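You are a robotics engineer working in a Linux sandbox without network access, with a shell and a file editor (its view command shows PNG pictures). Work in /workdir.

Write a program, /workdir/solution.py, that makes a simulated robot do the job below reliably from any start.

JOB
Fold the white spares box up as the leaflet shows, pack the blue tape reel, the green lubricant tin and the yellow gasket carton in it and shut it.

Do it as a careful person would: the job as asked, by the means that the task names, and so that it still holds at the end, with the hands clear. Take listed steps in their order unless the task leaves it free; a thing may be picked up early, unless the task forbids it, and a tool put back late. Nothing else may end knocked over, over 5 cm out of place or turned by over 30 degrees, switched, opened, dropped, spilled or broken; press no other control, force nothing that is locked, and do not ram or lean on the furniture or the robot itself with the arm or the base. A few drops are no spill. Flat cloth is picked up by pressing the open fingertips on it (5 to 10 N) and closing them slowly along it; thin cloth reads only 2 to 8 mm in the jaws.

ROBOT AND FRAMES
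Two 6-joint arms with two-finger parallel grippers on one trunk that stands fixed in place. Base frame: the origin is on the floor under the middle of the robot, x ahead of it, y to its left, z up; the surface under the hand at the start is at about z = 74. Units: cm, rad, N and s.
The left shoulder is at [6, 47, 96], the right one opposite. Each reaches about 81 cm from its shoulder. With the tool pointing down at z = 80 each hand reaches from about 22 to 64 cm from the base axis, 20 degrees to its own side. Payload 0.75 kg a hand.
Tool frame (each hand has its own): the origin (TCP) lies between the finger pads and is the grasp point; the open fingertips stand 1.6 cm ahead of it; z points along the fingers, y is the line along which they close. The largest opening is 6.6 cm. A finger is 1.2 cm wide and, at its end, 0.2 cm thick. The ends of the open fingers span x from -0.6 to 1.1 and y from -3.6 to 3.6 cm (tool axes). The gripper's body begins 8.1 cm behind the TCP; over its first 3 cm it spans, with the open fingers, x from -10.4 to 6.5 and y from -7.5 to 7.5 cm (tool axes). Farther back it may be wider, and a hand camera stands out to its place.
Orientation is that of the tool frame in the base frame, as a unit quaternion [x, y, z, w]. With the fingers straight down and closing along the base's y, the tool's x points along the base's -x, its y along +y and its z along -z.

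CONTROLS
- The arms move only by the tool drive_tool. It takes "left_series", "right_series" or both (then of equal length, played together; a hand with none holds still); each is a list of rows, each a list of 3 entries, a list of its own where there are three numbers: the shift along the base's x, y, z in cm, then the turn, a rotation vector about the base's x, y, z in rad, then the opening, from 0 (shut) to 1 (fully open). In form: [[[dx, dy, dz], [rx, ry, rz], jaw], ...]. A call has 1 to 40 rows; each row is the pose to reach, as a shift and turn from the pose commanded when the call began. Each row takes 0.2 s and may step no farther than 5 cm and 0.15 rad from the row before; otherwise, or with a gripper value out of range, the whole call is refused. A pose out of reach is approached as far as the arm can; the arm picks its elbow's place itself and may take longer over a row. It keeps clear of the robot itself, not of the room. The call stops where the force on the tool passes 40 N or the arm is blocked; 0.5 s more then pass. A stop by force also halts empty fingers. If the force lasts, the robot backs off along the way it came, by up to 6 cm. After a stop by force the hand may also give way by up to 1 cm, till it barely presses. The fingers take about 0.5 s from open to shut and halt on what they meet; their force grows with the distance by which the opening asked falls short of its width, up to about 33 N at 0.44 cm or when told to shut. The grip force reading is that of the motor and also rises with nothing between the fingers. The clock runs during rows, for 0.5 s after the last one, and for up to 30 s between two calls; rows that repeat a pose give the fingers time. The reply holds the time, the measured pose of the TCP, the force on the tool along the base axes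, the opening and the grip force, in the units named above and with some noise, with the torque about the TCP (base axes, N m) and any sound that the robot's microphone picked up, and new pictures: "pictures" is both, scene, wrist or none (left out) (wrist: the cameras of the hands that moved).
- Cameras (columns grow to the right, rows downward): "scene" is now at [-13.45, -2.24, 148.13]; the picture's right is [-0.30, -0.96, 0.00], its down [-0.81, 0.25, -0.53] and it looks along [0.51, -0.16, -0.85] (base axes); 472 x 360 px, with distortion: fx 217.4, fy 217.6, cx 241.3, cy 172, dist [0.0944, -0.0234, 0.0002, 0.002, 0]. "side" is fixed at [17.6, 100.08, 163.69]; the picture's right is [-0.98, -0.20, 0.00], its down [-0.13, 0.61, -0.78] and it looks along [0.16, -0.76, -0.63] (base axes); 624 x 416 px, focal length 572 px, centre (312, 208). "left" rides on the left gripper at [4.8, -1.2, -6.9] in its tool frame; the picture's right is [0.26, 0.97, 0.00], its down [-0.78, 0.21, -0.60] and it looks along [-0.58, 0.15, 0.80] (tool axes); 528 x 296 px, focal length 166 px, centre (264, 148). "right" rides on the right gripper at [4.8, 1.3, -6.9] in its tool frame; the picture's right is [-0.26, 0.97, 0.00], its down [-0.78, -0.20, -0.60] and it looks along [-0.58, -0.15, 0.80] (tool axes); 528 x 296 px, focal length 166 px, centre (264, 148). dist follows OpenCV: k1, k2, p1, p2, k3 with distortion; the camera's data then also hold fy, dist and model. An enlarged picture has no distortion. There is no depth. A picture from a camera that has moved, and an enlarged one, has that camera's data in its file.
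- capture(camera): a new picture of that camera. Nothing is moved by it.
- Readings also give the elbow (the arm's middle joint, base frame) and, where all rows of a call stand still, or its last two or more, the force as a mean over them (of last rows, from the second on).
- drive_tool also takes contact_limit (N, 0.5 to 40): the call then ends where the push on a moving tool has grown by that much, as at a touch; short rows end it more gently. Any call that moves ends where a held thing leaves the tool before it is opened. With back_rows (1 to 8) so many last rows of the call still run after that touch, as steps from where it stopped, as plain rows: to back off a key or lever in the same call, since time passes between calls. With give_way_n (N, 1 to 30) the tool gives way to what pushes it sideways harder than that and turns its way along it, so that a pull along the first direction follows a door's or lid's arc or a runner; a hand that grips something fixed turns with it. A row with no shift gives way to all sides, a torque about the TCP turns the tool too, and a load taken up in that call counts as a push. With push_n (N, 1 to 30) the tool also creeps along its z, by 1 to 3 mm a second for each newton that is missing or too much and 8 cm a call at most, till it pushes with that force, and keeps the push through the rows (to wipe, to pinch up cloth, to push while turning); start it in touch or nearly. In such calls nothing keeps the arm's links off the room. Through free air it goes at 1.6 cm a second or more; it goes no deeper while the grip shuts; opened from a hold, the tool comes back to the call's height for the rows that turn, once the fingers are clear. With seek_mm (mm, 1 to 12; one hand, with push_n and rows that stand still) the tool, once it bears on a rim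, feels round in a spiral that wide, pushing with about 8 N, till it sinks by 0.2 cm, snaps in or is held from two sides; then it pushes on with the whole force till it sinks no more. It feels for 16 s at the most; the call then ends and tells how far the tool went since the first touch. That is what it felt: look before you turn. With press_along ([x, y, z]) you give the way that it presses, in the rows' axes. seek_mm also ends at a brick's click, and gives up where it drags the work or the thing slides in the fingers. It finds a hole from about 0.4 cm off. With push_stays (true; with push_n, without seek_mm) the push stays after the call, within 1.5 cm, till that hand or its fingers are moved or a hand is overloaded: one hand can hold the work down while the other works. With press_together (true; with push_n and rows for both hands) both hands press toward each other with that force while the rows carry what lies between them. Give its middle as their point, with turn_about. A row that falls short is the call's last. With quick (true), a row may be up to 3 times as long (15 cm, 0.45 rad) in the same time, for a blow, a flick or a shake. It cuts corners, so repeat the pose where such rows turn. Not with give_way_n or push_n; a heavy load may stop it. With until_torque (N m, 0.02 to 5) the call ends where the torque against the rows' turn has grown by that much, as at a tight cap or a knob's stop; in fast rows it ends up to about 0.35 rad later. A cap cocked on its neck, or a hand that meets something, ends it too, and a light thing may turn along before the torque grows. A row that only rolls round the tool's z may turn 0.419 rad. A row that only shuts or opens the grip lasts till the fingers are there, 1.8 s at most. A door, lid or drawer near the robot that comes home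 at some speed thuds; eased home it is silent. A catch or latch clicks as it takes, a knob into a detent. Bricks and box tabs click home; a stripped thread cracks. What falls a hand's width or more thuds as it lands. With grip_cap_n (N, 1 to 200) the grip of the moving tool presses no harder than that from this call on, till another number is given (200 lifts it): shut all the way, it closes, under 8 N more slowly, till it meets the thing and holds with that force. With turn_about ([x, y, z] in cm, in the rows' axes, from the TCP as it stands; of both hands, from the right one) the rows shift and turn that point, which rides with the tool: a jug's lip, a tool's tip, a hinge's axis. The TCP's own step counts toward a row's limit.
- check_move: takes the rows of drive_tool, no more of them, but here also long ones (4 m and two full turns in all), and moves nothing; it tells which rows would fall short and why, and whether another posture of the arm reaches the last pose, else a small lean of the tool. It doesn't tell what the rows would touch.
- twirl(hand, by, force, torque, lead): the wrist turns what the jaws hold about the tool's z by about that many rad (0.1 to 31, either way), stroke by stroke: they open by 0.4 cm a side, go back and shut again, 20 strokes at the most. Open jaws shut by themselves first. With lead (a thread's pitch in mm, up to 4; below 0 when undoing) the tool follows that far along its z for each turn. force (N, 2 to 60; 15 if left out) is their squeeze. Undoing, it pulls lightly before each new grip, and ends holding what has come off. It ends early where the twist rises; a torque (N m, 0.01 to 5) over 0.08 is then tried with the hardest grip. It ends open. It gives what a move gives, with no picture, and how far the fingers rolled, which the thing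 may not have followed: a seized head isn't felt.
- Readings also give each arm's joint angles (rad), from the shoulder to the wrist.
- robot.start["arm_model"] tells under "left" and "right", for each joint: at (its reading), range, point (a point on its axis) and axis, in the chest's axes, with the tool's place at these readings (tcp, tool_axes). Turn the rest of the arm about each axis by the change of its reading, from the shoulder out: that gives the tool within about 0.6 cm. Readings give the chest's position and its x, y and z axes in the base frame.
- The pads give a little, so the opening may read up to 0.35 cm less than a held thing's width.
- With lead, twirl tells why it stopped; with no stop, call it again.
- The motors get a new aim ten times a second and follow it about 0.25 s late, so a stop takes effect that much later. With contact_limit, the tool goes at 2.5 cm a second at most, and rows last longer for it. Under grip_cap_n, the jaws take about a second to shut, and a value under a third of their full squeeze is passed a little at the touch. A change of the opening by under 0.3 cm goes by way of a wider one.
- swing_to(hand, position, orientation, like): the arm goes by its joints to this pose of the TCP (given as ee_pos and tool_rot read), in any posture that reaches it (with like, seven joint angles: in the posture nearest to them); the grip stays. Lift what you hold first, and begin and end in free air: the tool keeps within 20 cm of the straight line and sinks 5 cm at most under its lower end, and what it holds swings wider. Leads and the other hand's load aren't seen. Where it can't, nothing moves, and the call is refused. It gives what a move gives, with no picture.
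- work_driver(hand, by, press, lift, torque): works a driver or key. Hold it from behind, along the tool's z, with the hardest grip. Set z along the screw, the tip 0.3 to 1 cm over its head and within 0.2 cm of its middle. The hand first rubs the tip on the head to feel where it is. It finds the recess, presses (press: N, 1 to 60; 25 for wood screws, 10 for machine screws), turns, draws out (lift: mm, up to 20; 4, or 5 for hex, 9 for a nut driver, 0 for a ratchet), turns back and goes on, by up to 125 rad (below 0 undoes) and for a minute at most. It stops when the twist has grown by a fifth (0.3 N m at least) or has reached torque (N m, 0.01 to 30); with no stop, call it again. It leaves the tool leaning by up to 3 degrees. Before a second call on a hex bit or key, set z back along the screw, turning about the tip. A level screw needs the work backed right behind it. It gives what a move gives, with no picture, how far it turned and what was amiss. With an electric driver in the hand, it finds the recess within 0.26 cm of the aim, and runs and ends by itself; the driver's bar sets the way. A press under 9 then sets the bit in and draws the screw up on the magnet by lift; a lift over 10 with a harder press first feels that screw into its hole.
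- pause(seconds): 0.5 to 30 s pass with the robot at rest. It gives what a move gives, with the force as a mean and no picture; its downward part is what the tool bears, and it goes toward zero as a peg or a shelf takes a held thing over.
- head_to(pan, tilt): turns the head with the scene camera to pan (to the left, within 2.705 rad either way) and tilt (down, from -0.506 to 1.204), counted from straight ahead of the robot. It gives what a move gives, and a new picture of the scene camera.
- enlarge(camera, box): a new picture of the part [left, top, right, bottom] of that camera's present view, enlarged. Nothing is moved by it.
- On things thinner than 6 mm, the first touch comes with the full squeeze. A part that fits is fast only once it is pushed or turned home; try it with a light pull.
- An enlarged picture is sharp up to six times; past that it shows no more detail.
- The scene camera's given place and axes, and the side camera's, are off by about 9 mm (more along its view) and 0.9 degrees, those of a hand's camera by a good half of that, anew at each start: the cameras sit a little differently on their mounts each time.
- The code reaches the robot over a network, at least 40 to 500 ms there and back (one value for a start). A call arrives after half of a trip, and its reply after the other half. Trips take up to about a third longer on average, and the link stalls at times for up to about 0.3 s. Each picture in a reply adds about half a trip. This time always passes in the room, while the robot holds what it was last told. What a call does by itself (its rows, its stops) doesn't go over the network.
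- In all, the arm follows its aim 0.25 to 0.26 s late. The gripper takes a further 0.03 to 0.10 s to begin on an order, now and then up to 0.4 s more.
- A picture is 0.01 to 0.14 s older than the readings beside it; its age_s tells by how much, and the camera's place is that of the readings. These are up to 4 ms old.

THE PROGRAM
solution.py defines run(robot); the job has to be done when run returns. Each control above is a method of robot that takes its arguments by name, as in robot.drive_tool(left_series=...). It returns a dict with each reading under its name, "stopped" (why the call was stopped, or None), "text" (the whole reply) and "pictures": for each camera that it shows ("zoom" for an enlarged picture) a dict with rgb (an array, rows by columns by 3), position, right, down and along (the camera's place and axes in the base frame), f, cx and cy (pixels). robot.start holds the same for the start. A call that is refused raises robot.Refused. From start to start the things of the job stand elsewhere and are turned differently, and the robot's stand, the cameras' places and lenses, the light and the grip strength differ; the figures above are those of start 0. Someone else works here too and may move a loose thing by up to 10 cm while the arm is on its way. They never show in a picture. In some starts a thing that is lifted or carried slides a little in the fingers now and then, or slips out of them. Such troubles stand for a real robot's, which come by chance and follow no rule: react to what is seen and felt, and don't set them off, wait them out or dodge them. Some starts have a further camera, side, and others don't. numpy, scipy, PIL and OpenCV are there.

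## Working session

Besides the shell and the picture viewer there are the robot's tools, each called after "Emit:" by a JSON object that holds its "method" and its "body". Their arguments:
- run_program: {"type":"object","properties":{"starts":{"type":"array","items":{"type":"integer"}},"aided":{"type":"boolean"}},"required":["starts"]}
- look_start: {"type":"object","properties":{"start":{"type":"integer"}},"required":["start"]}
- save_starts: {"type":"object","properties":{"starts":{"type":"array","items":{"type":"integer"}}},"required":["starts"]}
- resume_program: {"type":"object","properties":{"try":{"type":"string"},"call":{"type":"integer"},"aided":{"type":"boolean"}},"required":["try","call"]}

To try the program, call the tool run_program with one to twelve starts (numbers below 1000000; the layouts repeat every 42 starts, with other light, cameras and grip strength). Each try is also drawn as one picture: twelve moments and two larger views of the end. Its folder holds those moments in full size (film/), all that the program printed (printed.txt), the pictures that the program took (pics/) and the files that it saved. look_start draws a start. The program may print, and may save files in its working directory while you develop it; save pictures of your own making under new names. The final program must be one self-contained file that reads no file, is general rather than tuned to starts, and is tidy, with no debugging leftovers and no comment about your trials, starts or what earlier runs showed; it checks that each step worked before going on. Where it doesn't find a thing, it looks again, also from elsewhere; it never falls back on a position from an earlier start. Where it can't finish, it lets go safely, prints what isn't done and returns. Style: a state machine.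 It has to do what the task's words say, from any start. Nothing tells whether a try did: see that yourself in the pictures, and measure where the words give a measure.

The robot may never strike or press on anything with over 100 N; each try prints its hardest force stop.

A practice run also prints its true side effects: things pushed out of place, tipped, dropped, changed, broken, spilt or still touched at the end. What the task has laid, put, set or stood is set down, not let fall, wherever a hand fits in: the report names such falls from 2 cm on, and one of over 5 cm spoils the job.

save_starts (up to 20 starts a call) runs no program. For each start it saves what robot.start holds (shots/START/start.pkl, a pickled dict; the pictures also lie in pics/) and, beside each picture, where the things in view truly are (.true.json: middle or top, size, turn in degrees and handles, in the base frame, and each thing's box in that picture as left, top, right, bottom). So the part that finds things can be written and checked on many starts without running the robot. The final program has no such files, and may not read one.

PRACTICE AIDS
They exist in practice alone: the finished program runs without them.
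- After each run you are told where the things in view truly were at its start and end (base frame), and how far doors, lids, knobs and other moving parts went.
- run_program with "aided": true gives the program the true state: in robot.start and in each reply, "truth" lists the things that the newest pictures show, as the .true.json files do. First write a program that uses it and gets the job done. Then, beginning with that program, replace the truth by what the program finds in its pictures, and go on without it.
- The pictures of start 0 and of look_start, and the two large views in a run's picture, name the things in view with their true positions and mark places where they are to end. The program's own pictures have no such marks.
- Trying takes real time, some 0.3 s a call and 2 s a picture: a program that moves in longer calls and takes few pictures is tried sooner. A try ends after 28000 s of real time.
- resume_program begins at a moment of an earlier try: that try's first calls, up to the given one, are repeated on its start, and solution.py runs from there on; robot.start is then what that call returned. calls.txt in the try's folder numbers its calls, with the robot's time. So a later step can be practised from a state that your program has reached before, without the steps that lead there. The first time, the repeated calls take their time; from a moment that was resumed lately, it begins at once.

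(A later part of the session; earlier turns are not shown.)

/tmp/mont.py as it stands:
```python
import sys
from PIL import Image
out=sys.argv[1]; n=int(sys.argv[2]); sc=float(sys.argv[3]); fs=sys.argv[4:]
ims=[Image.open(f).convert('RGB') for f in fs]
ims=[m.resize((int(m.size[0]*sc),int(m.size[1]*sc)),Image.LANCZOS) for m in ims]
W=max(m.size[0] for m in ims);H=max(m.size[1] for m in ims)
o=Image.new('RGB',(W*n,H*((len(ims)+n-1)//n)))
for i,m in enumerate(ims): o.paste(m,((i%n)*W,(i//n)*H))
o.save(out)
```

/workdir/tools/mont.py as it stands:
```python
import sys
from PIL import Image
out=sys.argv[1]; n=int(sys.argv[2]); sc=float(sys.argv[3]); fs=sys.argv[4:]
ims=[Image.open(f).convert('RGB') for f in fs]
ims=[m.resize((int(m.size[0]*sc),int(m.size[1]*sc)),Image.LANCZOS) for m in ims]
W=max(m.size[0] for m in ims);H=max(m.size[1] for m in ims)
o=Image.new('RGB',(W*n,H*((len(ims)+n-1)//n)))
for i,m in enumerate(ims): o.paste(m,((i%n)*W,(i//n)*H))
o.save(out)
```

```bash
cd /workdir; cat tools/ms.sh; cat src/dbg.py; grep -n "Could not\|STATE\|^==" runs/094_start26/log.txt | head -80
```

```text
#!/bin/bash
# one line per turn
python3 - "$@" <<'P'
import sys,re,glob
d=sys.argv[1]; pat=sys.argv[2] if len(sys.argv)>2 else '.'; lim=int(sys.argv[3]) if len(sys.argv)>3 else 99
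txt=open(f'/workdir/runs/{d}/log.txt').read(); k=0
for blk in txt.split('== ')[1:]:
    L=blk.split('\n'); h=L[0].split()
    if not re.match(pat,h[0]) or len(L)<3: continue
    k+=1
    if k>lim: break
    o=f'{h[0][:5]} c{h[2]} '
    for l in L[1:]:
        l=re.sub(r'\[-?\d+ r[\d.]+ [\d.]+\]','',l).strip()
        if l.startswith(('lift','pair','move','carry','tip')): o+=' '.join(re.split(r'[\[(]',l)[0].replace('the ','').replace('pair ','').split())+(' '+re.findall(r'\[ ?([\d.]+)',l)[0] if l.startswith('pair') else '')+' '
        elif l.startswith('see'):
            m=re.match(r'see \d+ \(\[(.*?), (.*?), .*?\], (.*?), (.*?)\)(.*)',l); last=f'-> {m[1]},{m[2]},{float(m[3]):.0f}{m[5]} ' if m else '-> ? '
            if l==[x.strip() for x in L if x.strip().startswith('see')][-1]: o+=last
        elif l.startswith(('Could','STOP','SOUND','VISION','travel')): o+='|'+l[:(40 if l.startswith('STOP') else 90)]+'| '
    print(o)
P


import pickle, os, sys, time, builtins, traceback
np.set_printoptions(precision=2,suppress=True,linewidth=200)
RESUME=None; QUIET=True; STOP=None; VISION=False; WRIST=True; SHOW=False
_log=[]
def print(*a,**k):
    if not _log: _log.append(open('log.txt','w'))
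    builtins.print(*a,**k,file=_log[0],flush=True)
def save(o,n): pickle.dump(o,open(n+'.pkl','wb'))
def truth(r):
    t=r.get('truth') or []
    return {x['name']:x for x in (t['things'] if isinstance(t,dict) else t)}
SHORT={'back wall':'back','left back ear':'earBL','right back ear':'earBR','left front ear':'earFL','right front ear':'earFR','left side':'sideL','right side':'sideR','lid':'lid','left lid wing':'wingL','right lid wing':'wingR','front wall':'front','wall top':'top','inner wall':'inner','lid flap':'flap'}
def hinges(T): return {SHORT[n[17:]]:t for n,t in T.items() if 'now' in t and 'spares' in n}
def true_box(T,angles,z):
    t=T['white spares box']; A=dict(angles); H=hinges(T); A.update({k:h['now'] for k,h in H.items()})
    ax=[np.arctan2(x['axis'][1],x['axis'][0])-np.arctan2(*PANELS[k][2][::-1]) for k,x in H.items() if k in('back','front','lid','flap')+(('sideL','sideR') if t['tilt']<10 else ())]
    yaw=np.angle(np.mean(np.exp(1j*np.array(ax)))) if ax else np.radians(t['yaw'])
    A['tilt']=A['back'] if t['tilt']>12 else 0
    b=Box([0,0,z],yaw,A); b.origin[:2]=(t['centre']-b.R@folded(A,'base',0,0))[:2]
    return b
class Dev(Job):
    watch=(); off=None
    def calibrate(s):
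        s.cams={k:{a:(b if a!='rgb' else b[...,:0]) for a,b in v.items()} for k,v in s.robot.start['pictures'].items()}; s.shown={}; s.now={}
        Job.calibrate(s)
        T=s.robot.T
        if T: s.off=(s.box.origin-true_box(T,{},0).origin)*[1,1,0]
        print('box',s.off,s.box.origin,np.degrees(s.box.yaw).round(1),'side' in s.cams)
    def log(s,a,m=''):
        print(m,a.hand[0],*([s.tip(a,-1),s.tip(a,1)] if a.width>0.7 else [s.tip(a)]),'goal',s.box.local(a.forward(a.goal)[0]),'F',(s.box.R.T@a.force).round(0),'w',a.width,'ff',s.rig.reply[a.hand+'_finger_force'])
    def check(s,t):
        x=s.robot.T.get(t.name)
        print('   thing',t.name,t.place,t.misfits,*([] if x is None or t.place is None else ['err',(t.place-x['centre']-s.off)[:2],0 if t.round else round((np.degrees(t.yaw)-x['yaw']+90)%180-90),'local',s.box.local(t.place)]))
    def see(s,at=(0,0,2),rad=16,cam='side'):
        v=View({**s.cams[cam],'rgb':np.zeros(s.cams[cam]['rgb'].shape[:2]+(3,),np.uint8)}) if cam=='side' else s.views['scene']
        P=s.box.world(at); q=v.project(P); w=v.f[0]*rad/((P-v.eye)@v.R[:,2]); H,W=v.rgb.shape[:2]; h=w*H/W
        x=np.clip(q[0],w,W-w); y=np.clip(q[1],h,H-h)
        r=s.robot.enlarge(camera=cam,box=[int(x-w),int(y-h),int(x+w),int(y+h)]); s.tell(truth(r)); return r
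    def tell(s,T):
        b=T.get('white spares box'); now={k:h['now'] for k,h in hinges(T).items()}; s.now.update(now)
        if T: print('   see',s.robot.n,b and (b['centre'],b['yaw'],b['tilt']),' '.join(f'{k} {now[k]:.0f}' for k in HINGES if k in now and (k in s.unsure or abs(now[k]-s.shown.get(k,0))>2.5)))
        s.shown.update({k:v for k,v in now.items() if abs(v-s.shown.get(k,0))>2.5})
    def peek(s,at=(0,0,2),rad=17):
        if not QUIET: s.see(at,rad,'side' if 'side' in s.cams else 'scene')
    @property
    def unsure(s): return [h for h in HINGES if any(h in o for o in s.outcomes)]
    def sights(s,points,margin,arms):
        out=Job.sights(s,points,margin,arms); s.shots.append([{**{k:v for k,v in vars(x.view).items() if k in('R','eye','f','c','slack','pivot')},'png':cv2.imencode('.png',x.view.rgb)[1]} for x in out]); return out
    def look(s):
        before=(s.box.copy(),list(s.outcomes)); s.robot.T={}; s.shots=[]; unsure=s.unsure
        if unsure and s.off is not None:
            for k in unsure:
                if k not in hinges(s.robot.T):
                    P=s.box.world(folded(s.box.angles,k,*np.mean(PANELS[k][3],0))); s.enlarge(P+[[3,3,3],[-3,-3,-3],[3,-3,3],[-3,3,3]],4)
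        s.park(); n=s.robot.n; t0=time.process_time(); lost=False
        try: Job.look(s)
        except Failed:
            if VISION is True: raise
            lost=True
        T=s.robot.T; s.outcomes=before[1]; s.tell(T); s.outcomes=[]; s.stale=False
        tb=true_box(T,{**s.box.angles,**{k:h['now'] for k,h in hinges(T).items()}},s.box.origin[2]) if 'white spares box' in T else None
        if tb: tb.origin+=s.off
        pack=lambda b:b and (b.origin,b.yaw,b.angles)
        save(dict(n=n,before=pack(before[0]),outcomes=before[1],fixed=s.fixed,true=pack(tb),got=pack(s.box),listed=list(hinges(T)),shots=s.shots,T=T),f'look{n:04d}')
        if tb:
            e=s.box.spot-tb.spot; e[2]=(e[2]+180)%360-180; bad={k:round(s.box.angles[k]-tb.angles[k]) for k in hinges(T) if abs(s.box.angles[k]-tb.angles[k])>3}
            gross=lost or np.abs(e/[1.0,1.0,12,12]).max()>1 or max([abs(v) for k,v in bad.items() if k not in('top','inner','flap')],default=0)>16
            print('   VISION','GROSS' if gross else 'err',e.round(1),bad,f'{time.process_time()-t0:.0f}s')
            if (gross and VISION=='rescue') or not VISION: s.box=tb
        else: print('   got',s.box.spot.round(1),{k:round(s.box.angles[k]) for k in unsure})
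    def turn(s,state):
        print(f'== {state} call {s.robot.n} t {s.rig.reply["time"]:.0f} real {time.time()-s.robot.t0:.0f} spot',s.box and s.box.spot.round(1))
        if s.clutter is not None and not os.path.exists('base.pkl'): save((s.clutter,s.zone,s.views['scene']),'base')
        if s.cal: s.cal.shots=[]
        keep=s.robot,s.clutter,getattr(s,'zone',None),s.views,s.rig.reply,s.scene; s.shots=[]
        s.robot=s.rig.robot=s.clutter=s.zone=s.views=s.scene=None; s.rig.reply={k:v for k,v in keep[4].items() if k!='pictures'}
        col=[t.colour for t in s.things]
        for t in s.things: t.colour=None
        save((s,state),f'ck{keep[0].n:04d}')
        for t,c in zip(s.things,col): t.colour=c
        s.robot,s.clutter,s.zone,s.views,s.rig.reply,s.scene=keep; s.rig.robot=s.robot
        if STOP and STOP(s,state): s.finish(state,{}); raise Halt()
    def finish(s,state,turns):
        builtins.print(state,'real',round(time.time()-s.robot.t0),' '.join(f'{k}{v}' for k,v in turns.items()))
class Halt(Exception): pass
class Tap:
    def __init__(s,robot,n=0): s.r=robot; s.n=n; s.start=robot.start; s.Refused=robot.Refused; s.T=truth(robot.start); s.t0=time.time()
    def __getattr__(s,k):
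        f=getattr(s.r,k)
        def g(**a):
            s.n+=1; r=f(**a); s.T.update(truth(r))
            for l in r.get('text','').split('\n'):
                if k!='check_move' and any(w in l for w in ('sound','hear','click','thud','short','reach','meet')): print('   SOUND',s.n,l[:200])
            if r.get('stopped'): print('   STOP',s.n,r['stopped'][:110])
            return r
        return g
def register():
    import types
    m=sys.modules['sol']=types.ModuleType('sol')
    for k,v in list(globals().items()):
        if isinstance(v,type) and v.__module__ in (__name__,'sol'): v.__module__='sol'; setattr(m,k,v)
def begin(robot):
    register()
    if RESUME is None: return Dev(Tap(robot)),'survey'
    def ck(r): return pickle.load(open(f'/workdir/runs/{r[0]}/ck{r[1]:04d}.pkl','rb'))
    R=min(RESUME,key=lambda r:abs(ck(r)[0].rig.reply['time']-robot.start['time'])); n=R[1]; print('resume',R)
    b,state=ck(R); b.clutter,b.zone,scene=pickle.load(open(f'/workdir/runs/{R[0]}/base.pkl','rb')); b.views={'scene':scene}
    for t,f in zip(b.things,things()): t.colour=f.colour
    b.robot=b.rig.robot=Tap(robot,n); b.rig.take(robot.start); b.stale=True
    for a in (b.left,b.right): b.rig.anchor(a)
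    for t,f in zip(b.things,things()): t.slot=f.slot
    return b,state if len(R)==2 else R[2]
_run=run
def run(robot):
    try: _run(robot)
    except Halt: pass
    except Exception:
        print(traceback.format_exc()); builtins.print('CRASH',traceback.format_exc()[-300:])
1:== survey call 0 t 0 real 0 spot None
7:== clear call 22 t 99 real 85 spot [ 36.5  21.1 -91.1   0. ]
18:== clear call 46 t 143 real 116 spot [ 36.5  21.2 -91.1   0. ]
29:== clear call 69 t 196 real 154 spot [ 36.5  21.2 -91.1   0. ]
40:== clear call 94 t 241 real 189 spot [ 36.5  21.2 -91.1   0. ]
51:== clear call 118 t 283 real 222 spot [ 36.5  21.2 -91.1   0. ]
52:== sides call 118 t 283 real 222 spot [ 36.5  21.2 -91.1   0. ]
58:== sides call 130 t 309 real 242 spot [ 34.4   4.4 -88.7   0. ]
69:== sides call 188 t 406 real 321 spot [ 34.7   4.  -93.6   0. ]
77:== sides call 232 t 485 real 384 spot [ 34.5   3.8 -93.6   0. ]
90:== sides call 246 t 524 real 421 spot [ 33.1   7.9 -90.    0. ]
99:== sides call 297 t 617 real 490 spot [ 32.8   8.2 -90.8   0. ]
120:== sides call 306 t 657 real 527 spot [ 34.8   8.  -75.3   0. ]
128:== sides call 348 t 735 real 594 spot [ 34.6   8.4 -75.    0. ]
129:== ears call 348 t 735 real 594 spot [ 34.6   8.4 -75.    0. ]
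138:== ears call 360 t 771 real 615 spot [ 37.    5.1 -90.    0. ]
144:== ears call 385 t 847 real 677 spot [ 36.6   4.9 -88.8   0. ]
155:== ears call 396 t 883 real 715 spot [ 36.8   8.1 -90.1   0. ]
161:== ears call 421 t 958 real 774 spot [ 36.5   8.5 -89.8   0. ]
170:== ears call 435 t 994 real 801 spot [ 37.2   4.9 -89.7   0. ]
176:== ears call 463 t 1076 real 871 spot [ 36.8   5.4 -90.    0. ]
182:== ears call 491 t 1157 real 946 spot [ 36.7   5.  -89.6   0. ]
183:== crease call 491 t 1157 real 946 spot [ 36.7   5.  -89.6   0. ]
202:== crease call 505 t 1218 real 1004 spot [33.9  9.1 -0.1  0. ]
228:== crease call 525 t 1271 real 1072 spot [33.9  9.1 -0.7  0. ]
256:== crease call 545 t 1324 real 1119 spot [33.9  9.4 -2.9  0. ]
276:== crease call 557 t 1369 real 1187 spot [31.8  9.2  0.1  0. ]
297:== crease call 593 t 1454 real 1271 spot [31.9  9.9 -2.2  0. ]
325:== crease call 615 t 1508 real 1316 spot [32.  11.  -5.6  0. ]
354:== crease call 638 t 1565 real 1372 spot [32.3 11.7 -7.3  0. ]
373:== crease call 667 t 1628 real 1435 spot [32.  11.7 -6.9  0. ]
401:== crease call 689 t 1680 real 1486 spot [ 32.7  13.7 -10.    0. ]
429:== crease call 711 t 1731 real 1542 spot [ 33.2  15.9 -12.1   0. ]
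448:== crease call 725 t 1763 real 1577 spot [34.1  8.9 -0.   0. ]
469:== crease call 760 t 1849 real 1660 spot [34.   9.1 -0.3  0. ]
496:== crease call 798 t 1910 real 1721 spot [33.7  9.4 -0.   0. ]
497:== front call 798 t 1910 real 1721 spot [33.7  9.4 -0.   0. ]
517:== front call 810 t 1944 real 1748 spot [34.9  3.7  2.8  0. ]
537:== front call 824 t 1976 real 1774 spot [34.8  3.9 11.4  0. ]
563:== front call 870 t 2076 real 1874 spot [34.7  4.8 11.8  0. ]
567:Could not roll the front wall home: it took too much force to roll the front wall
571:== front call 902 t 2146 real 1936 spot [34.3  7.3 10.9  0. ]
575:Could not roll the front wall home: it took too much force to roll the front wall
579:== front call 936 t 2218 real 1996 spot [33.7  9.6  9.6  0. ]
590:== front call 950 t 2252 real 2022 spot [35.3  4.1  2.7  0. ]
594:Could not roll the front wall home: it took too much force to roll the front wall
598:== front call 984 t 2317 real 2078 spot [35.1  6.8  2.1  0. ]
609:== front call 996 t 2351 real 2106 spot [35.1  4.   3.   0. ]
613:Could not roll the front wall home: it took too much force to roll the front wall
617:== front call 1029 t 2417 real 2161 spot [35.1  6.5  3.   0. ]
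635:== front call 1043 t 2458 real 2198 spot [33.1  4.  12.   0. ]
639:Could not roll the front wall home: it took too much force to roll the front wall
643:== front call 1076 t 2522 real 2255 spot [32.7  6.3 11.9  0. ]
647:Could not roll the front wall home: it took too much force to roll the front wall
651:== front call 1111 t 2596 real 2313 spot [32.   8.6 10.6  0. ]
662:== front call 1122 t 2628 real 2335 spot [35.   3.9  2.9  0. ]
666:Could not roll the front wall home: it took too much force to roll the front wall
670:== front call 1157 t 2687 real 2384 spot [34.8  6.3  2.9  0. ]
674:Could not roll the front wall home: it took too much force to roll the front wall
678:== front call 1191 t 2758 real 2438 spot [34.6  8.7  1.4  0. ]
689:== front call 1205 t 2791 real 2464 spot [35.   4.   3.2  0. ]
703:== front call 1251 t 2887 real 2534 spot [34.9  6.6  3.6  0. ]
704:== back call 1251 t 2887 real 2534 spot [34.9  6.6  3.6  0. ]
712:== back call 1261 t 2918 real 2551 spot [ 33.1   3.2 -29.9   0. ]
725:== back call 1286 t 2964 real 2586 spot [ 33.1   3.8 -33.6  44.2]
726:== wings call 1286 t 2964 real 2586 spot [ 33.1   3.8 -33.6  44.2]
735:== wings call 1297 t 2988 real 2601 spot [ 24.1   7.3 -69.2  44.1]
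743:== wings call 1339 t 3074 real 2664 spot [ 23.9   7.1 -70.7  43.9]
750:== wings call 1369 t 3134 real 2715 spot [ 23.8   7.1 -70.9  44.5]
759:== wings call 1422 t 3233 real 2796 spot [ 23.6   7.3 -71.1  45.5]
760:== tuck call 1422 t 3233 real 2796 spot [ 23.6   7.3 -71.1  45.5]
767:== tuck call 1433 t 3264 real 2821 spot [ 32.4   3.3 -21.3   0. ]
776:== tuck call 1449 t 3298 real 2849 spot [ 32.    3.3 -21.6   0. ]
777:== pack call 1449 t 3298 real 2849 spot [ 32.    3.3 -21.6   0. ]
784:== pack call 1462 t 3332 real 2871 spot [35.1  2.1 -6.   0. ]
795:== pack call 1480 t 3371 real 2896 spot [35.   0.9 -5.9  0. ]
806:== pack call 1502 t 3420 real 2923 spot [34.9  0.6 -5.7  0. ]
817:== pack call 1521 t 3462 real 2949 spot [33.9 -1.5 -1.8  0. ]
824:== pack call 1535 t 3491 real 2965 spot [35.3  2.1 -5.9  0. ]
835:== pack call 1556 t 3531 real 2991 spot [35.2  2.5 -5.7  0. ]
```

```bash
cd /workdir; sed -n '183,704p' runs/094_start26/log.txt | grep -v "price\|track\|VISION" | cut -c1-170 | head -150
```

```text
== crease call 491 t 1157 real 946 spot [ 36.7   5.  -89.6   0. ]
    carry the box left 2.0 [9.08 2.5  2.19] [ 0.03  0.3  -0.95] (array([34.,  9.,  0.,  0.]), 0, 0.5)
 l [9.28 2.53 2.33] goal [9.08 2.5  2.19] F [-7. -4.  2.] w 0.2 ff 21.1
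 l [-6.33  6.43  2.34] goal [-6.41  6.47  2.19] F [8. 6. 0.] w 0.2 ff 21.5
   see 505 ([33.1, 9.5, 74.1], 1.0, 0) 
== crease call 505 t 1218 real 1004 spot [33.9  9.1 -0.1  0. ]
   lift inner left 1.4 [-2.   -8.96  0.28] -1 0
 l [ -2.09 -15.42  -0.1 ] [-2.09 -8.92  0.25] goal [ -2.   -12.23   0.09] F [-2.  6. 23.] w 6.51 ff 0.0
 l [ -2.09 -15.42  -0.1 ] [-2.09 -8.92  0.25] goal [ -2.   -12.23   0.09] F [-2.  6. 23.] w 6.51 ff 0.0
 l [ -2.16 -15.2   -0.17] [-2.15 -9.37  0.14] goal [ -2.   -12.23   0.09] F [-1.  1. 20.] w 5.84 ff 12.0
 l [ -2.13 -15.14   0.14] [-2.16 -9.31  0.09] goal [ -2.15 -12.29   0.28] F [ 4. -6. 15.] w 5.83 ff 12.3
 l [ -2.22 -14.12   0.72] [-2.22 -9.78  0.14] goal [ -2.15 -12.23   0.68] F [ 1. -4. 12.] w 4.38 ff 0.1
  # 516 c[ 0.2 -0.   0. ] y0 t0 -0 1 0 | s 84.7 92.1 e 84 83
 l [ -2.31 -10.43   0.1 ] goal [ -2.15 -11.42   0.99] F [ 4. -9.  9.] w 0.03 ff 3.6
  # 518 c[ 0.2 -0.5  0. ] y0 t0 -0 1 0 | s 84.7 92.1 e 84 83
   see 525 ([33.1, 9.5, 74.2], 0.0, 0) sideR 92 inner 0
== crease call 525 t 1271 real 1072 spot [33.9  9.1 -0.7  0. ]
   lift inner left 1.3 [-2.   -8.96  0.28] -1 0
 l [ -1.9  -15.69  -0.09] [-1.92 -9.21  0.21] goal [ -2.   -12.23   0.09] F [ 1.  0. 26.] w 6.49 ff 0.1
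 l [ -1.9  -15.69  -0.09] [-1.92 -9.21  0.21] goal [ -2.   -12.23   0.09] F [ 1.  0. 26.] w 6.49 ff 0.1
 l [ -1.92 -15.24  -0.14] [-1.93 -9.43  0.16] goal [ -2.   -12.23   0.09] F [ 1. -0. 26.] w 5.82 ff 14.1
 l [ -1.9  -15.27   0.19] [-1.94 -9.44  0.14] goal [ -1.93 -12.34   0.28] F [ 3. -5. 20.] w 5.83 ff 13.1
 l [ -1.92 -15.17   0.89] [-1.95 -9.45  0.12] goal [ -1.93 -12.29   0.68] F [ 3. -7. 17.] w 5.77 ff 12.5
  # 534 c[ 0.1 -0.4  0. ] y0 t0 -0 8 8 | s 84.7 92.0 e 84 83
 l [ -2.29 -14.05   1.56] [-2.14 -9.77  0.19] goal [ -1.93 -12.13   1.21] F [ 2. -8. 14.] w 4.5 ff 12.6
  # 536 c[0.3 0.6 0. ] y-2 t0 -0 11 11 | s 84.7 92.0 e 84 83
 l [ -2.19 -10.35   0.14] goal [ -1.93 -11.35   1.39] F [ 3. -5.  9.] w 0.0 ff 5.5
  # 538 c[ 0.3 -0.   0. ] y-2 t0 -0 0 -0 | s 84.7 92.0 e 84 83
   see 545 ([33.0, 9.8, 74.2], -2.0, 0) inner -0
== crease call 545 t 1324 real 1119 spot [33.9  9.4 -2.9  0. ]
    carry the box left 0.1 [9.08 2.5  2.19] [ 0.03  0.   -1.  ] (array([32.,  9., -0.,  0.]), 0, 0.5)
 l [8.94 2.3  1.92] goal [9.08 2.5  2.19] F [-2.  1.  2.] w 0.2 ff 21.1
 l [6.96 2.62 2.07] goal [7.1  2.49 2.19] F [ 0. -1. -3.] w 0.2 ff 21.0
   see 557 ([31.0, 9.6, 74.1], 1.0, 0) 
== crease call 557 t 1369 real 1187 spot [31.8  9.2  0.1  0. ]
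   pair fold the inner right [10.2  6.3  1.8  1.6] [ 0 -1 30] hold [ 7.   -6.6   0.43] [-0.28 -0.45 -0.85] 5.0
   prise in -3.0 z1.1 6:-0.3,11 12:-0.0,16 18:0.1,17 26:0.2,17
[48 r2.9 0.2] r [ -0.64 -12.8    2.41] [-2.91 -8.78  7.14] goal [ -1.56 -11.14   4.47] F [ 0. -0. -3.] w 6.61 ff 0.0
  # 584 c[ 0.4  0.3 -0.1] y-2 t0 0 -0 -0 | s 86.3 91.0 e 85 83
   see 593 ([31.1, 10.2, 74.2], -1.0, 0) inner -0
== crease call 593 t 1454 real 1271 spot [31.9  9.9 -2.2  0. ]
   lift inner left 0.8 [ 0.   -8.96  0.28] -1 0
 l [  0.03 -15.53  -0.2 ] [-0.01 -8.95  0.18] goal [ -0.   -12.23   0.09] F [ 3. -3. 22.] w 6.59 ff 0.2
 l [  0.03 -15.53  -0.2 ] [-0.01 -8.95  0.18] goal [ -0.   -12.23   0.09] F [ 3. -3. 22.] w 6.59 ff 0.2
 l [ -0.03 -15.26  -0.25] [-0.08 -9.    0.13] goal [ -0.   -12.23   0.09] F [ 4. -7. 23.] w 6.28 ff 12.3
 l [ -0.03 -15.17   0.14] [-0.13 -9.17  0.08] goal [ -0.07 -12.14   0.28] F [ 4. -4. 15.] w 6.0 ff 11.9
 l [ -0.19 -14.56   0.9 ] [-0.2  -9.62  0.18] goal [ -0.08 -11.94   0.69] F [  4. -10.  12.] w 5.0 ff 9.5
  # 604 c[ 0.1  0.3 -0.1] y-2 t0 -0 7 7 | s 86.3 91.0 e 85 83
 l [ -0.69 -13.14   1.51] [-0.51 -8.97  0.21] goal [ -0.08 -11.34   1.09] F [  3. -10.  13.] w 4.37 ff 11.1
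  # 606 c[ 0.4  1.5 -0.1] y-5 t0 -0 9 13 | s 86.2 91.0 e 85 83
 l [-0.69 -9.8   0.19] goal [ -0.07 -10.88   1.37] F [ 2. -5.  7.] w 0.0 ff 4.1
  # 608 c[0.3 0.6 0. ] y-5 t0 -0 0 -0 | s 86.2 91.0 e 85 83
   see 615 ([31.2, 11.3, 74.2], -5.0, 0) inner -0
== crease call 615 t 1508 real 1316 spot [32.  11.  -5.6  0. ]
   lift inner left 0.7 [ 0.   -8.96  0.28] -1 0
 l [ -0.03 -15.63  -0.19] [-0.07 -9.16  0.13] goal [ -0.   -12.23   0.09] F [-1.  5. 27.] w 6.48 ff 0.0
 l [ -0.03 -15.63  -0.19] [-0.07 -9.16  0.13] goal [ -0.   -12.23   0.09] F [-1.  5. 27.] w 6.48 ff 0.0
 l [ -0.11 -15.32  -0.18] [-0.15 -9.63  0.12] goal [ -0.   -12.23   0.09] F [ 0.  2. 25.] w 5.7 ff 12.1
 l [ -0.08 -15.27   0.16] [-0.14 -9.57  0.12] goal [ -0.15 -12.48   0.28] F [ 3. -2. 20.] w 5.7 ff 11.9
 l [ -0.07 -15.14   0.98] [-0.12 -9.58  0.2 ] goal [ -0.15 -12.43   0.67] F [ 4. -7. 18.] w 5.61 ff 12.4
  # 626 c[ 0.2 -0.4 -0.1] y-5 t0 -0 8 7 | s 86.2 90.9 e 85 83
 l [ -0.58 -14.32   1.62] [-0.36 -9.84  0.19] goal [ -0.15 -12.26   1.19] F [ 2. -6. 15.] w 4.71 ff 8.5
  # 628 c[0.2 0.4 0. ] y-7 t0 -0 11 11 | s 86.2 90.9 e 85 83
   STOP 629 stopped in row 10 (left hand): the held thing left the tool; the commanded pose is now the measured one
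 l [ -0.89 -11.2    0.21] goal [ -0.14 -11.66   1.46] F [ 2. -6.  9.] w 0.0 ff 0.1
  # 631 c[0.2 0.3 0. ] y-7 t0 -0 -0 0 | s 86.2 90.9 e 85 83
   see 638 ([31.4, 12.0, 74.2], -7.0, 0) inner 1
== crease call 638 t 1565 real 1372 spot [32.3 11.7 -7.3  0. ]
   pair fold the inner right [8.7 3.  4.5 1.9] [ 2 -1 15] hold [ 4.   -6.6   0.43] [ 0.22 -0.63 -0.74] 5.0
   prise in 0.5 z0.0 6:-0.1,1 12:-0.1,4 18:-0.1,25 26:-0.0,26
   see 667 ([31.2, 12.1, 74.2], -6.0, 0) earFR 76 inner 2
== crease call 667 t 1628 real 1435 spot [32.  11.7 -6.9  0. ]
   lift inner left 0.7 [ 0.   -8.96  0.28] -1 0
 l [  0.2  -15.5   -0.16] [ 0.14 -9.04  0.15] goal [ -0.   -12.23   0.09] F [-0.  1. 25.] w 6.46 ff 0.0
 l [  0.2  -15.5   -0.16] [ 0.14 -9.04  0.15] goal [ -0.   -12.23   0.09] F [-0.  1. 25.] w 6.46 ff 0.0
 l [  0.18 -15.2   -0.09] [ 0.11 -9.27  0.2 ] goal [ -0.   -12.23   0.09] F [ 2. -3. 26.] w 5.94 ff 12.2
 l [  0.18 -15.13   0.2 ] [ 0.1  -9.21  0.13] goal [  0.11 -12.24   0.28] F [ 4. -5. 16.] w 5.92 ff 11.6
 l [ -0.11 -14.23   0.76] [-0.1  -9.79  0.14] goal [  0.11 -12.17   0.69] F [ 2. -7. 14.] w 4.48 ff 12.4
  # 678 c[0.2 0.6 0. ] y-7 t0 -0 6 8 | s 86.2 91.0 e 85 76
 l [ -0.35 -13.17   1.48] [-0.14 -8.93  0.17] goal [  0.11 -11.36   1.  ] F [ 3. -9. 14.] w 4.45 ff 10.6
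  # 680 c[ 0.5  1.5 -0.1] y-10 t0 -0 9 14 | s 86.2 91.0 e 85 76
 l [ -0.52 -12.79   2.33] [-0.24 -8.91  0.26] goal [  0.11 -11.18   1.39] F [ 3. -9. 13.] w 4.41 ff 11.7
  # 682 c[ 0.6  1.6 -0.1] y-10 t0 -0 11 23 | s 86.2 91.0 e 85 76
   see 689 ([31.8, 14.1, 74.2], -9.0, 0) inner 7
== crease call 689 t 1680 real 1486 spot [ 32.7  13.7 -10.    0. ]
   lift inner left 0.7 [ 0.   -8.96  0.28] -1 0
 l [  0.14 -15.37  -0.11] [ 0.04 -8.86  0.21] goal [ -0.   -12.23   0.09] F [ 3. -2. 24.] w 6.52 ff 0.2
 l [  0.14 -15.37  -0.11] [ 0.04 -8.86  0.21] goal [ -0.   -12.23   0.09] F [ 3. -2. 24.] w 6.52 ff 0.2
 l [  0.09 -15.08  -0.18] [ 0.   -9.04  0.13] goal [ -0.   -12.23   0.09] F [ 3. -3. 22.] w 6.05 ff 12.3
 l [  0.08 -15.11   0.26] [-0.06 -9.24  0.12] goal [  0.   -12.07   0.28] F [ 5. -6. 13.] w 5.88 ff 11.0
 l [ -0.22 -14.33   0.83] [-0.22 -9.47  0.15] goal [  0.   -11.93   0.69] F [ 4. -8. 11.] w 4.91 ff 6.4
  # 700 c[ 0.1  0.6 -0.1] y-11 t0 -0 6 15 | s 86.2 90.9 e 85 77
 l [ -0.58 -13.05   1.45] [-0.36 -8.96  0.19] goal [  0.   -11.34   1.07] F [  5. -10.  13.] w 4.28 ff 11.4
  # 702 c[ 0.5  1.6 -0.1] y-13 t0 -0 8 22 | s 86.2 90.9 e 85 77
 l [ -0.72 -12.36   2.13] [-0.46 -8.96  0.34] goal [  0.01 -10.88   1.35] F [ 5. -8. 13.] w 3.85 ff 12.7
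  # 704 c[0.5 2.  0. ] y-14 t0 -0 8 31 | s 86.2 90.9 e 85 77
   see 711 ([32.3, 16.3, 74.2], -11.0, 0) inner 11
== crease call 711 t 1731 real 1542 spot [ 33.2  15.9 -12.1   0. ]
    carry the box left 0.0 [9.08 2.5  2.19] [ 0.03  0.   -1.  ] (array([34.,  9., -0.,  0.]), 0, 0.5)
 l [9.2  2.46 2.56] goal [9.08 2.5  2.19] F [ 1. -1.  3.] w 0.25 ff 20.3
 l [10.76 -2.37  2.48] goal [10.55 -2.27  2.19] F [ 5. -2. 10.] w 0.25 ff 20.8
   see 725 ([33.3, 9.3, 74.1], 1.0, 0) 
== crease call 725 t 1763 real 1577 spot [34.1  8.9 -0.   0. ]
   pair fold the inner right [10.3  8.7  1.6  3.2] [-2 -1  0] hold [ 7.   -6.6   0.43] [-0.19 -0.32 -0.93] 5.0
   prise in -1.6 z0.6 6:-0.3,10 12:0.1,9 18:0.1,14 26:0.1,22
[38 r3.0 0.2][45 r3.0 0.2] r [ -1.86 -12.93   2.25] [-1.92 -8.31  6.95] goal [ -2.   -10.78   4.4 ] F [ 1. -2. -4.] w 6.59 ff 0.0
  # 751 c[ 0.2 -0.  -0.1] y0 t0 8 9 23 | s 86.2 90.6 e 85 77
   see 760 ([33.2, 9.5, 74.2], 0.0, 0) inner 12
== crease call 760 t 1849 real 1660 spot [34.   9.1 -0.3  0. ]
   pair crease the front wall right [9.8 8.7 0.8 2.7] [ 5.5 -1.   0. ] hold [-1.2  -6.38  1.2 ] [ 0.   -0.59 -0.81] 2.8
[-14.1   0.4] [-9.9  5. ] [-14.6   0.4] [-4. -5.  5.]  # 774 c[ 0.2 -0.  -0.1] y0 t0 1 1 13 | s 86.2 90.6 e 85 77
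[-14.    0.4] [-8.9  5.2] [-13.5   0.5] [-4. -6.  3.]  # 776 c[ 0.2 -0.  -0.1] y0 t0 3 3 15 | s 86.2 90.6 e 85 77
[-13.3   1.9] [-8.6  6.2] [-13.2   1.5] [ 0. -0. -5.]  # 778 c[ 0.2 -0.  -0.1] y0 t0 9 4 16 | s 86.2 90.4 e 85 77
[-11.8   3.2] [-7.2  7.7] [-11.9   3.1] [-2. -5. -5.]  # 780 c[ 0.2 -0.  -0.1] y0 t0 20 8 22 | s 86.2 88.3 e 85 78
[-10.    4.8] [-6.2  8.8] [-9.6  5.3] [ 0. -5. -4.]  # 782 c[ 0.2 -0.  -0.1] y0 t0 48 8 20 | s 86.2 85.1 e 85 82
[-9.1  5.2] [-5.9  8.9] [-9.3  5.4] [ -3. -11.   1.]  # 784 c[ 0.2 -0.  -0.1] y0 t0 49 12 24 | s 86.2 85.1 e 85 83
[-8.4  5.4] [-5.   8.9] [-8.5  5.4] [ -3. -12.   5.]  # 786 c[ 0.2 -0.  -0.1] y0 t0 49 28 30 | s 86.2 85.1 e 85 83
[-7.5  5.3] [-4.4  8.7] [-7.8  5.3] [ -7. -20.  11.]  # 788 c[ 0.1  0.1 -0.1] y1 t0 48 49 27 | s 86.2 85.1 e 85 83
[-11.1   5.3] [-6.2  9.3] [-11.    4.7] [ 4.  5. -4.]  # 790 c[ 0.1 -0.  -0.1] y1 t0 30 25 14 | s 86.2 85.1 e 85 83
   see 798 ([32.9, 9.9, 74.2], 1.0, 0) sideR 85 earFR 83 front 24 top 23 inner 14
== crease call 798 t 1910 real 1721 spot [33.7  9.4 -0.   0. ]
== front call 798 t 1910 real 1721 spot [33.7  9.4 -0.   0. ]
    carry the box left 0.1 [9.08 2.5  2.19] [ 0.03  0.   -1.  ] (array([35.,  4.,  3.,  0.]), 0, 0.5)
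 l [8.65 2.78 1.9 ] goal [9.08 2.5  2.19] F [-2.  2.  3.] w 0.17 ff 20.6
 l [10.27 -2.71  2.31] goal [10.2  -2.43  2.19] F [ 3. -4.  0.] w 0.17 ff 20.8
   see 810 ([34.1, 4.0, 74.1], 3.0, 0) 
== front call 810 t 1944 real 1748 spot [34.9  3.7  2.8  0. ]
    carry the box left 0.6 [9.08 2.5  2.19] [ 0.03  0.   -1.  ] (array([35.,  4., 12.,  0.]), 0, 0.5)
 l [9.11 2.44 2.72] goal [9.08 2.5  2.19] F [ 0. -1.  3.] w 0.22 ff 21.1
 l [8.65 4.02 2.82] goal [8.67 4.25 2.19] F [-9.  6. 16.] w 0.2 ff 21.0
   see 824 ([34.0, 4.2, 74.1], 12.0, 0) 
== front call 824 t 1976 real 1774 spot [34.8  3.9 11.4  0. ]
   pair roll the front wall right [15.5 10.9  3.7  2. ] [-3 -1  6] hold [0.   3.4  0.43] [-0.37 -0.37 -0.85] 5.0
[-9.1  0.7] [-4.6  5.3] [-9.3  0.7] [-5. -2.  1.][-8.7  1.9] [-3.8  6.3] [-8.5  1.6] [-1. -2. -5.][-7.7  2.9] [-3.3  7.1] [-7.9  2.4] [ 1. -4. -8.][-6.4  3.4] [-2.1  7.7]
[-3.4  2.1] [-3.2  2.5] [-6.  2.] [2. 0. 5.] r [-2.82 -5.93  2.08] [-2.79 -3.22  2.12] goal [-3.   -4.72  1.45] F [-5. -6.  7.] w 2.71 ff 3.6
 r [-2.84 -6.74  2.08] [-2.83 -3.39  1.03] goal [-3.   -5.17  1.74] F [-1. -3.  3.] w 3.51 ff 1.4
 r [-3.05 -6.32  1.85] [-3.03 -3.63  1.02] goal [-3.   -5.17  1.74] F [-4. -8.  8.] w 2.81 ff 18.3
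 r [-3.04 -6.31  1.89] [-2.98 -3.64  1.12] goal [-3.04 -4.98  1.44] F [ 3. -1. 19.] w 2.78 ff 17.1
 r [-3.04 -6.31  1.89] [-2.98 -3.64  1.12] goal [-3.04 -4.98  1.44] F [ 3. -1. 20.] w 2.78 ff 12.8
 r [-3.06 -6.29  1.82] [-3.   -3.57  1.04] goal [-3.04 -4.98  1.44] F [ 3. -1. 19.] w 2.83 ff 9.4
 r [-3.19 -6.42  1.38] [-3.13 -3.44  0.52] goal [-3.04 -4.98  1.44] F [ 1. -3. 16.] w 3.11 ff 6.8
   see 870 ([34.0, 5.1, 74.1], 12.0, 0) sideR 90 sideL 90 earFR 89 earFL 89 front 52 top 58 inner 36
== front call 870 t 2076 real 1874 spot [34.7  4.8 11.8  0. ]
   pair roll the front wall right [8.2 3.6 3.7 2. ] [-3 -1  6] hold [0.   3.4  0.43] [-0.37 -0.38 -0.85] 5.0
[-8.2  2.2] [-3.6  6.7] [-8.3  2. ] [-3. -4.  3.][-8.1  2.6] [-3.1  7.5] [-7.6  2.7] [-0. -3. -4.][-7.7  2.9] [-2.8  7.6] [-7.5  2.9] [ 1. -2. -3.][-6.4  3.4] [-1.8  8. ]
Could not roll the front wall home: it took too much force to roll the front wall
   see 902 ([33.5, 7.7, 74.2], 12.0, 0) earFR 92 earFL 93 front 44 top 57 inner 36
== front call 902 t 2146 real 1936 spot [34.3  7.3 10.9  0. ]
   pair roll the front wall right [9.6 5.  3.7 2. ] [-3 -1  6] hold [0.   3.4  0.43] [-0.36 -0.39 -0.85] 5.0
[-8.5  1.8] [-3.9  6.3] [-8.5  1.7] [-3. -3.  2.][-8.5  2.2] [-3.3  7. ] [-7.9  2.3] [-1. -0. -4.][-7.7  2.9] [-3.   7.4] [-7.7  2.7] [-1. -0. -4.][-6.4  3.4] [-2.   7.9]
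```

```bash
cd /workdir; sed -n 700,745p runs/094_start17/log.txt | cut -c1-200; ls runs/094_start17/pics | sort -n | tail -30 | tr '\n' ' '
```

```text
      price None 1.7
   pair shut the lid left [1.6 0.7 0.9 6.1] [0 1 0] hold [ 0.  -5.2  4.9] [ 0.    0.59 -0.81] 0
   travel via 1 -0.2 -0.5
[12.7 11.6] [12.5 11.6] [12.5 11.6] [ 0.  1. -4.]   see 1315 ([34.2, 1.0, 74.2], -6.0, 0) lid 2 flap 48
[ 9.  13.1] [ 8.9 13.2] [ 8.9 13.2] [-4.  4.  0.]   see 1317 ([34.2, 1.0, 74.2], -7.0, 1) lid 4 flap 48
[ 5.6 13.4] [ 5.5 13.4] [ 5.5 13.4] [-4.  5.  2.]   see 1319 ([34.2, 1.0, 74.2], -7.0, 1) lid 6 flap 48
[ 4.3 12.8] [ 4.2 12.9] [ 4.2 12.9] [-5.  5.  2.]   see 1321 ([34.2, 1.0, 74.2], -7.0, 0) lid 12 flap 48
[ 3.  11.9] [ 3.1 11.9] [ 4.6 10.6] [-4.  4.  3.]   see 1323 ([34.2, 1.0, 74.2], -7.0, 0) back 91 lid 21 flap 48
[3.  9.4] [2.9 9.4] [7.8 5. ] [1. 1. 5.]   see 1325 ([34.1, 1.0, 74.1], -7.0, 0) back 91 lid 32 flap 48
[3.  7.3] [2.9 7.4] [7.8 3. ] [-5.  3.  6.]   see 1327 ([34.1, 1.0, 74.1], -7.0, 0) back 91 lid 47 flap 48
[1.6 8. ] [2.3 7.5] [7.2 3.2] [-3.  6.  2.]   see 1329 ([34.1, 1.0, 74.2], -7.0, 1) back 91 lid 51 flap 47
 l [0.08 1.22 7.77] [0.09 6.09 3.33] goal [-0.01  3.71  5.32] F [-3.  4.  4.] w 6.59 ff 0.0
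   see 1332 ([33.6, -0.2, 74.1], -7.0, 0) back 91 lid 48 flap 47
 l [-0.02  1.06  7.  ] [0.02 5.93 2.56] goal [-0.01  3.71  4.67] F [-3.  3.  6.] w 6.59 ff 0.5
   see 1334 ([33.6, -0.2, 74.1], -7.0, 0) back 91 lid 57 flap 47
Could not shut the lid: FORCED retry
   track False 0.22
   track False 0.24
   track True 0.41
Could not shut the lid: the box is not to be made out
   track False 0.22
   track False 0.26
   track True 0.41
Could not shut the lid: the box is not to be made out
   track False 0.28
   track False 0.23
   track True 0.41
Could not shut the lid: the box is not to be made out
   track False 0.32
   track False 0.32
   track True 0.4
Could not shut the lid: the box is not to be made out
   track False 0.26
   track False 0.22
   track True 0.41
Could not shut the lid: the box is not to be made out
   track False 0.22
   track False 0.23
   track True 0.41
Could not shut the lid: the box is not to be made out
   track False 0.34
   track False 0.24
   track True 0.41
Could not shut the lid: the box is not to be made out
   track False 0.27
   track False 0.21
1519_zoom.json 1519_zoom.png 1520_zoom.json 1520_zoom.png 1521_zoom.json 1521_zoom.png 1522_zoom.json 1522_zoom.png 1523_zoom.json 1523_zoom.png 1524_zoom.json 1524_zoom.png 1525_zoom.json 1525_zoom.png 1526_zoom.json 1526_zoom.png 1527_zoom.json 1527_zoom.png 1528_zoom.json 1528_zoom.png 1529_zoom.json 1529_zoom.png 1530_zoom.json 1530_zoom.png 1531_zoom.json 1531_zoom.png 1532_zoom.json 1532_zoom.png 1533_zoom.json 1533_zoom.png 
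```

```bash
cd /workdir; sed -n '537,704p' runs/094_start26/log.txt | grep -v "price\|track\|VISION\|carry\|^ l" | sed 's/\]\[/]\n[/g' | cut -c1-200 | head -75; python3 tools/mont.py /tmp/m.png 3 0.9 runs/094_start17/pics/152[567]_zoom.png
```

```text
== front call 824 t 1976 real 1774 spot [34.8  3.9 11.4  0. ]
   pair roll the front wall right [15.5 10.9  3.7  2. ] [-3 -1  6] hold [0.   3.4  0.43] [-0.37 -0.37 -0.85] 5.0
[-9.1  0.7] [-4.6  5.3] [-9.3  0.7] [-5. -2.  1.]
[-8.7  1.9] [-3.8  6.3] [-8.5  1.6] [-1. -2. -5.]
[-7.7  2.9] [-3.3  7.1] [-7.9  2.4] [ 1. -4. -8.]
[-6.4  3.4] [-2.1  7.7] [-6.8  3. ] [-0. -6. -7.]
[-8.1  2.2] [-3.1  7.4] [-7.8  2.7] [ 1.  1. -1.]
[-17.5   3.5] [-12.6   8.8] [-17.2   4. ] [ 3.  2. -3.]
[-12.6   5.5] [-12.8   5.5] [-14.7   3.3] [-3. -2.  2.]
[-10.2   6.6] [-10.    6.5] [-11.9   4.2] [-1. -1. -3.]
[-8.4  7.4] [-8.1  7.5] [-10.4   4.7] [-0. -2. -3.]
[-6.5  7.6] [-6.4  7.6] [-9.   4.4] [-4. -5.  3.]
[-4.8  7.2] [-5.  7.] [-7.8  3.6] [-4. -4.  3.]
[-3.5  5.7] [-3.9  6. ] [-7.2  3. ] [-4. -3.  5.]
[-3.2  4.3] [-3.5  4.2] [-6.9  2.3] [-3. -3.  5.]
[-3.1  2.9] [-2.8  2.9] [-6.3  2.3] [-2. -4.  4.]   STOP 850 stopped in row 1 (right hand): the held thing left the tool; the commanded pose is now the measured one
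[-3.4  2.1] [-3.2  2.5] [-6.  2.] [2. 0. 5.] r [-2.82 -5.93  2.08] [-2.79 -3.22  2.12] goal [-3.   -4.72  1.45] F [-5. -6.  7.] w 2.71 ff 3.6
 r [-2.84 -6.74  2.08] [-2.83 -3.39  1.03] goal [-3.   -5.17  1.74] F [-1. -3.  3.] w 3.51 ff 1.4
 r [-3.05 -6.32  1.85] [-3.03 -3.63  1.02] goal [-3.   -5.17  1.74] F [-4. -8.  8.] w 2.81 ff 18.3
 r [-3.04 -6.31  1.89] [-2.98 -3.64  1.12] goal [-3.04 -4.98  1.44] F [ 3. -1. 19.] w 2.78 ff 17.1
 r [-3.04 -6.31  1.89] [-2.98 -3.64  1.12] goal [-3.04 -4.98  1.44] F [ 3. -1. 20.] w 2.78 ff 12.8
 r [-3.06 -6.29  1.82] [-3.   -3.57  1.04] goal [-3.04 -4.98  1.44] F [ 3. -1. 19.] w 2.83 ff 9.4
 r [-3.19 -6.42  1.38] [-3.13 -3.44  0.52] goal [-3.04 -4.98  1.44] F [ 1. -3. 16.] w 3.11 ff 6.8
   see 870 ([34.0, 5.1, 74.1], 12.0, 0) sideR 90 sideL 90 earFR 89 earFL 89 front 52 top 58 inner 36
== front call 870 t 2076 real 1874 spot [34.7  4.8 11.8  0. ]
   pair roll the front wall right [8.2 3.6 3.7 2. ] [-3 -1  6] hold [0.   3.4  0.43] [-0.37 -0.38 -0.85] 5.0
[-8.2  2.2] [-3.6  6.7] [-8.3  2. ] [-3. -4.  3.]
[-8.1  2.6] [-3.1  7.5] [-7.6  2.7] [-0. -3. -4.]
[-7.7  2.9] [-2.8  7.6] [-7.5  2.9] [ 1. -2. -3.]
[-6.4  3.4] [-1.8  8. ] [-6.5  3.3] [-5. -7.  2.]
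[-8.1  2.2] [-3.7  6.9] [-8.4  2.3] [0. 1. 3.]
[-17.5   3.5] [-12.9   8. ] [-17.5   3.3] [ 4.  2. -4.]
[-11.    5.9] [-11.2   6. ] [-13.1   3.7] [-5. -2.  3.]
[-8.5  6.7] [-8.   6.8] [-10.    4.5] [-2. -2.  3.]
[-6.8  7. ] [-6.6  7. ] [-9.   4.2] [-4. -2.  2.]
[-5.1  6.7] [-5.   7.3] [-7.5  4.1] [-9. -8. 13.]   STOP 892 stopped in row 2 (right hand): the force on the tool passed its limit at 41 N (the readings are from after the
Could not roll the front wall home: it took too much force to roll the front wall
   see 902 ([33.5, 7.7, 74.2], 12.0, 0) earFR 92 earFL 93 front 44 top 57 inner 36
== front call 902 t 2146 real 1936 spot [34.3  7.3 10.9  0. ]
   pair roll the front wall right [9.6 5.  3.7 2. ] [-3 -1  6] hold [0.   3.4  0.43] [-0.36 -0.39 -0.85] 5.0
[-8.5  1.8] [-3.9  6.3] [-8.5  1.7] [-3. -3.  2.]
[-8.5  2.2] [-3.3  7. ] [-7.9  2.3] [-1. -0. -4.]
[-7.7  2.9] [-3.   7.4] [-7.7  2.7] [-1. -0. -4.]
[-6.4  3.4] [-2.   7.9] [-6.7  3.3] [-4. -6. -0.]
[-8.1  2.2] [-3.7  7.2] [-8.4  2.6] [1. 1. 2.]
[-17.5   3.5] [-13.    8.1] [-17.6   3.4] [ 4.  3. -4.]
[-11.    5.9] [-11.1   5.8] [-13.    3.5] [-3. -2.  3.]
[-8.5  6.7] [-8.1  6.8] [-10.    4.5] [-4. -3.  2.]
[-6.8  7. ] [-6.6  7.1] [-8.9  4.4] [-2. -2.  3.]
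[-5.1  6.7] [-5.   7.3] [-7.6  4.1] [-7. -9. 14.]   STOP 926 stopped in row 2 (right hand): the force on the tool passed its limit at 40 N (the readings are from after the
Could not roll the front wall home: it took too much force to roll the front wall
   see 936 ([32.8, 10.0, 74.2], 10.0, 0) front 52 top 57 inner 36
== front call 936 t 2218 real 1996 spot [33.7  9.6  9.6  0. ]
   see 950 ([34.4, 4.4, 74.1], 3.0, 0) 
== front call 950 t 2252 real 2022 spot [35.3  4.1  2.7  0. ]
   pair roll the front wall right [9.9 5.3 3.6 2. ] [-3 -1  6] hold [0.   3.4  0.43] [-0.3  -0.43 -0.85] 5.0
[-8.2  2.2] [-3.4  6.8] [-8.1  2.1] [-3. -4.  2.]
[-8.1  2.6] [-3.2  7.3] [-7.8  2.6] [ 4.  2. -5.]
[-7.7  2.9] [-2.9  7.5] [-7.6  2.8] [ 1. -1. -3.]
[-6.4  3.4] [-1.9  8. ] [-6.6  3.3] [-4. -6.  1.]
[-8.1  2.2] [-3.6  7. ] [-8.3  2.4] [-0.  2.  1.]
[-17.5   3.5] [-12.8   8.1] [-17.4   3.4] [ 4.  3. -3.]
[-11.    5.9] [-11.2   5.9] [-13.1   3.7] [-2. -2.  3.]
[-8.5  6.7] [-8.3  6.7] [-10.3   4.4] [-3. -3.  3.]
[-6.8  7. ] [-6.6  6.9] [-8.9  4.2] [-2. -4.  3.]
[-5.1  6.7] [-5.   7.3] [-7.6  4.1] [-6. -9. 12.]   STOP 974 stopped in row 2 (right hand): the force on the tool passed its limit at 40 N (the readings are from after the
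Could not roll the front wall home: it took too much force to roll the front wall
   see 984 ([34.3, 7.2, 74.2], 3.0, 0) front 44 top 57 inner 36
== front call 984 t 2317 real 2078 spot [35.1  6.8  2.1  0. ]
   see 996 ([34.3, 4.4, 74.1], 4.0, 0) 
== front call 996 t 2351 real 2106 spot [35.1  4.   3.   0. ]
   pair roll the front wall right [11.5  4.9  3.6  1.5] [-3 -1  0] hold [0.   3.4  0.43] [-0.31 -0.43 -0.85] 5.0
[-8.5  1.8] [-4.2  6.5] [-8.8  1.8] [-3. -3.  3.]
[-8.5  2.2] [-3.3  7. ] [-7.9  2.3] [ 0. -1. -4.]
[-7.7  2.9] [-3.   7.4] [-7.7  2.7] [-1. -1. -4.]
```

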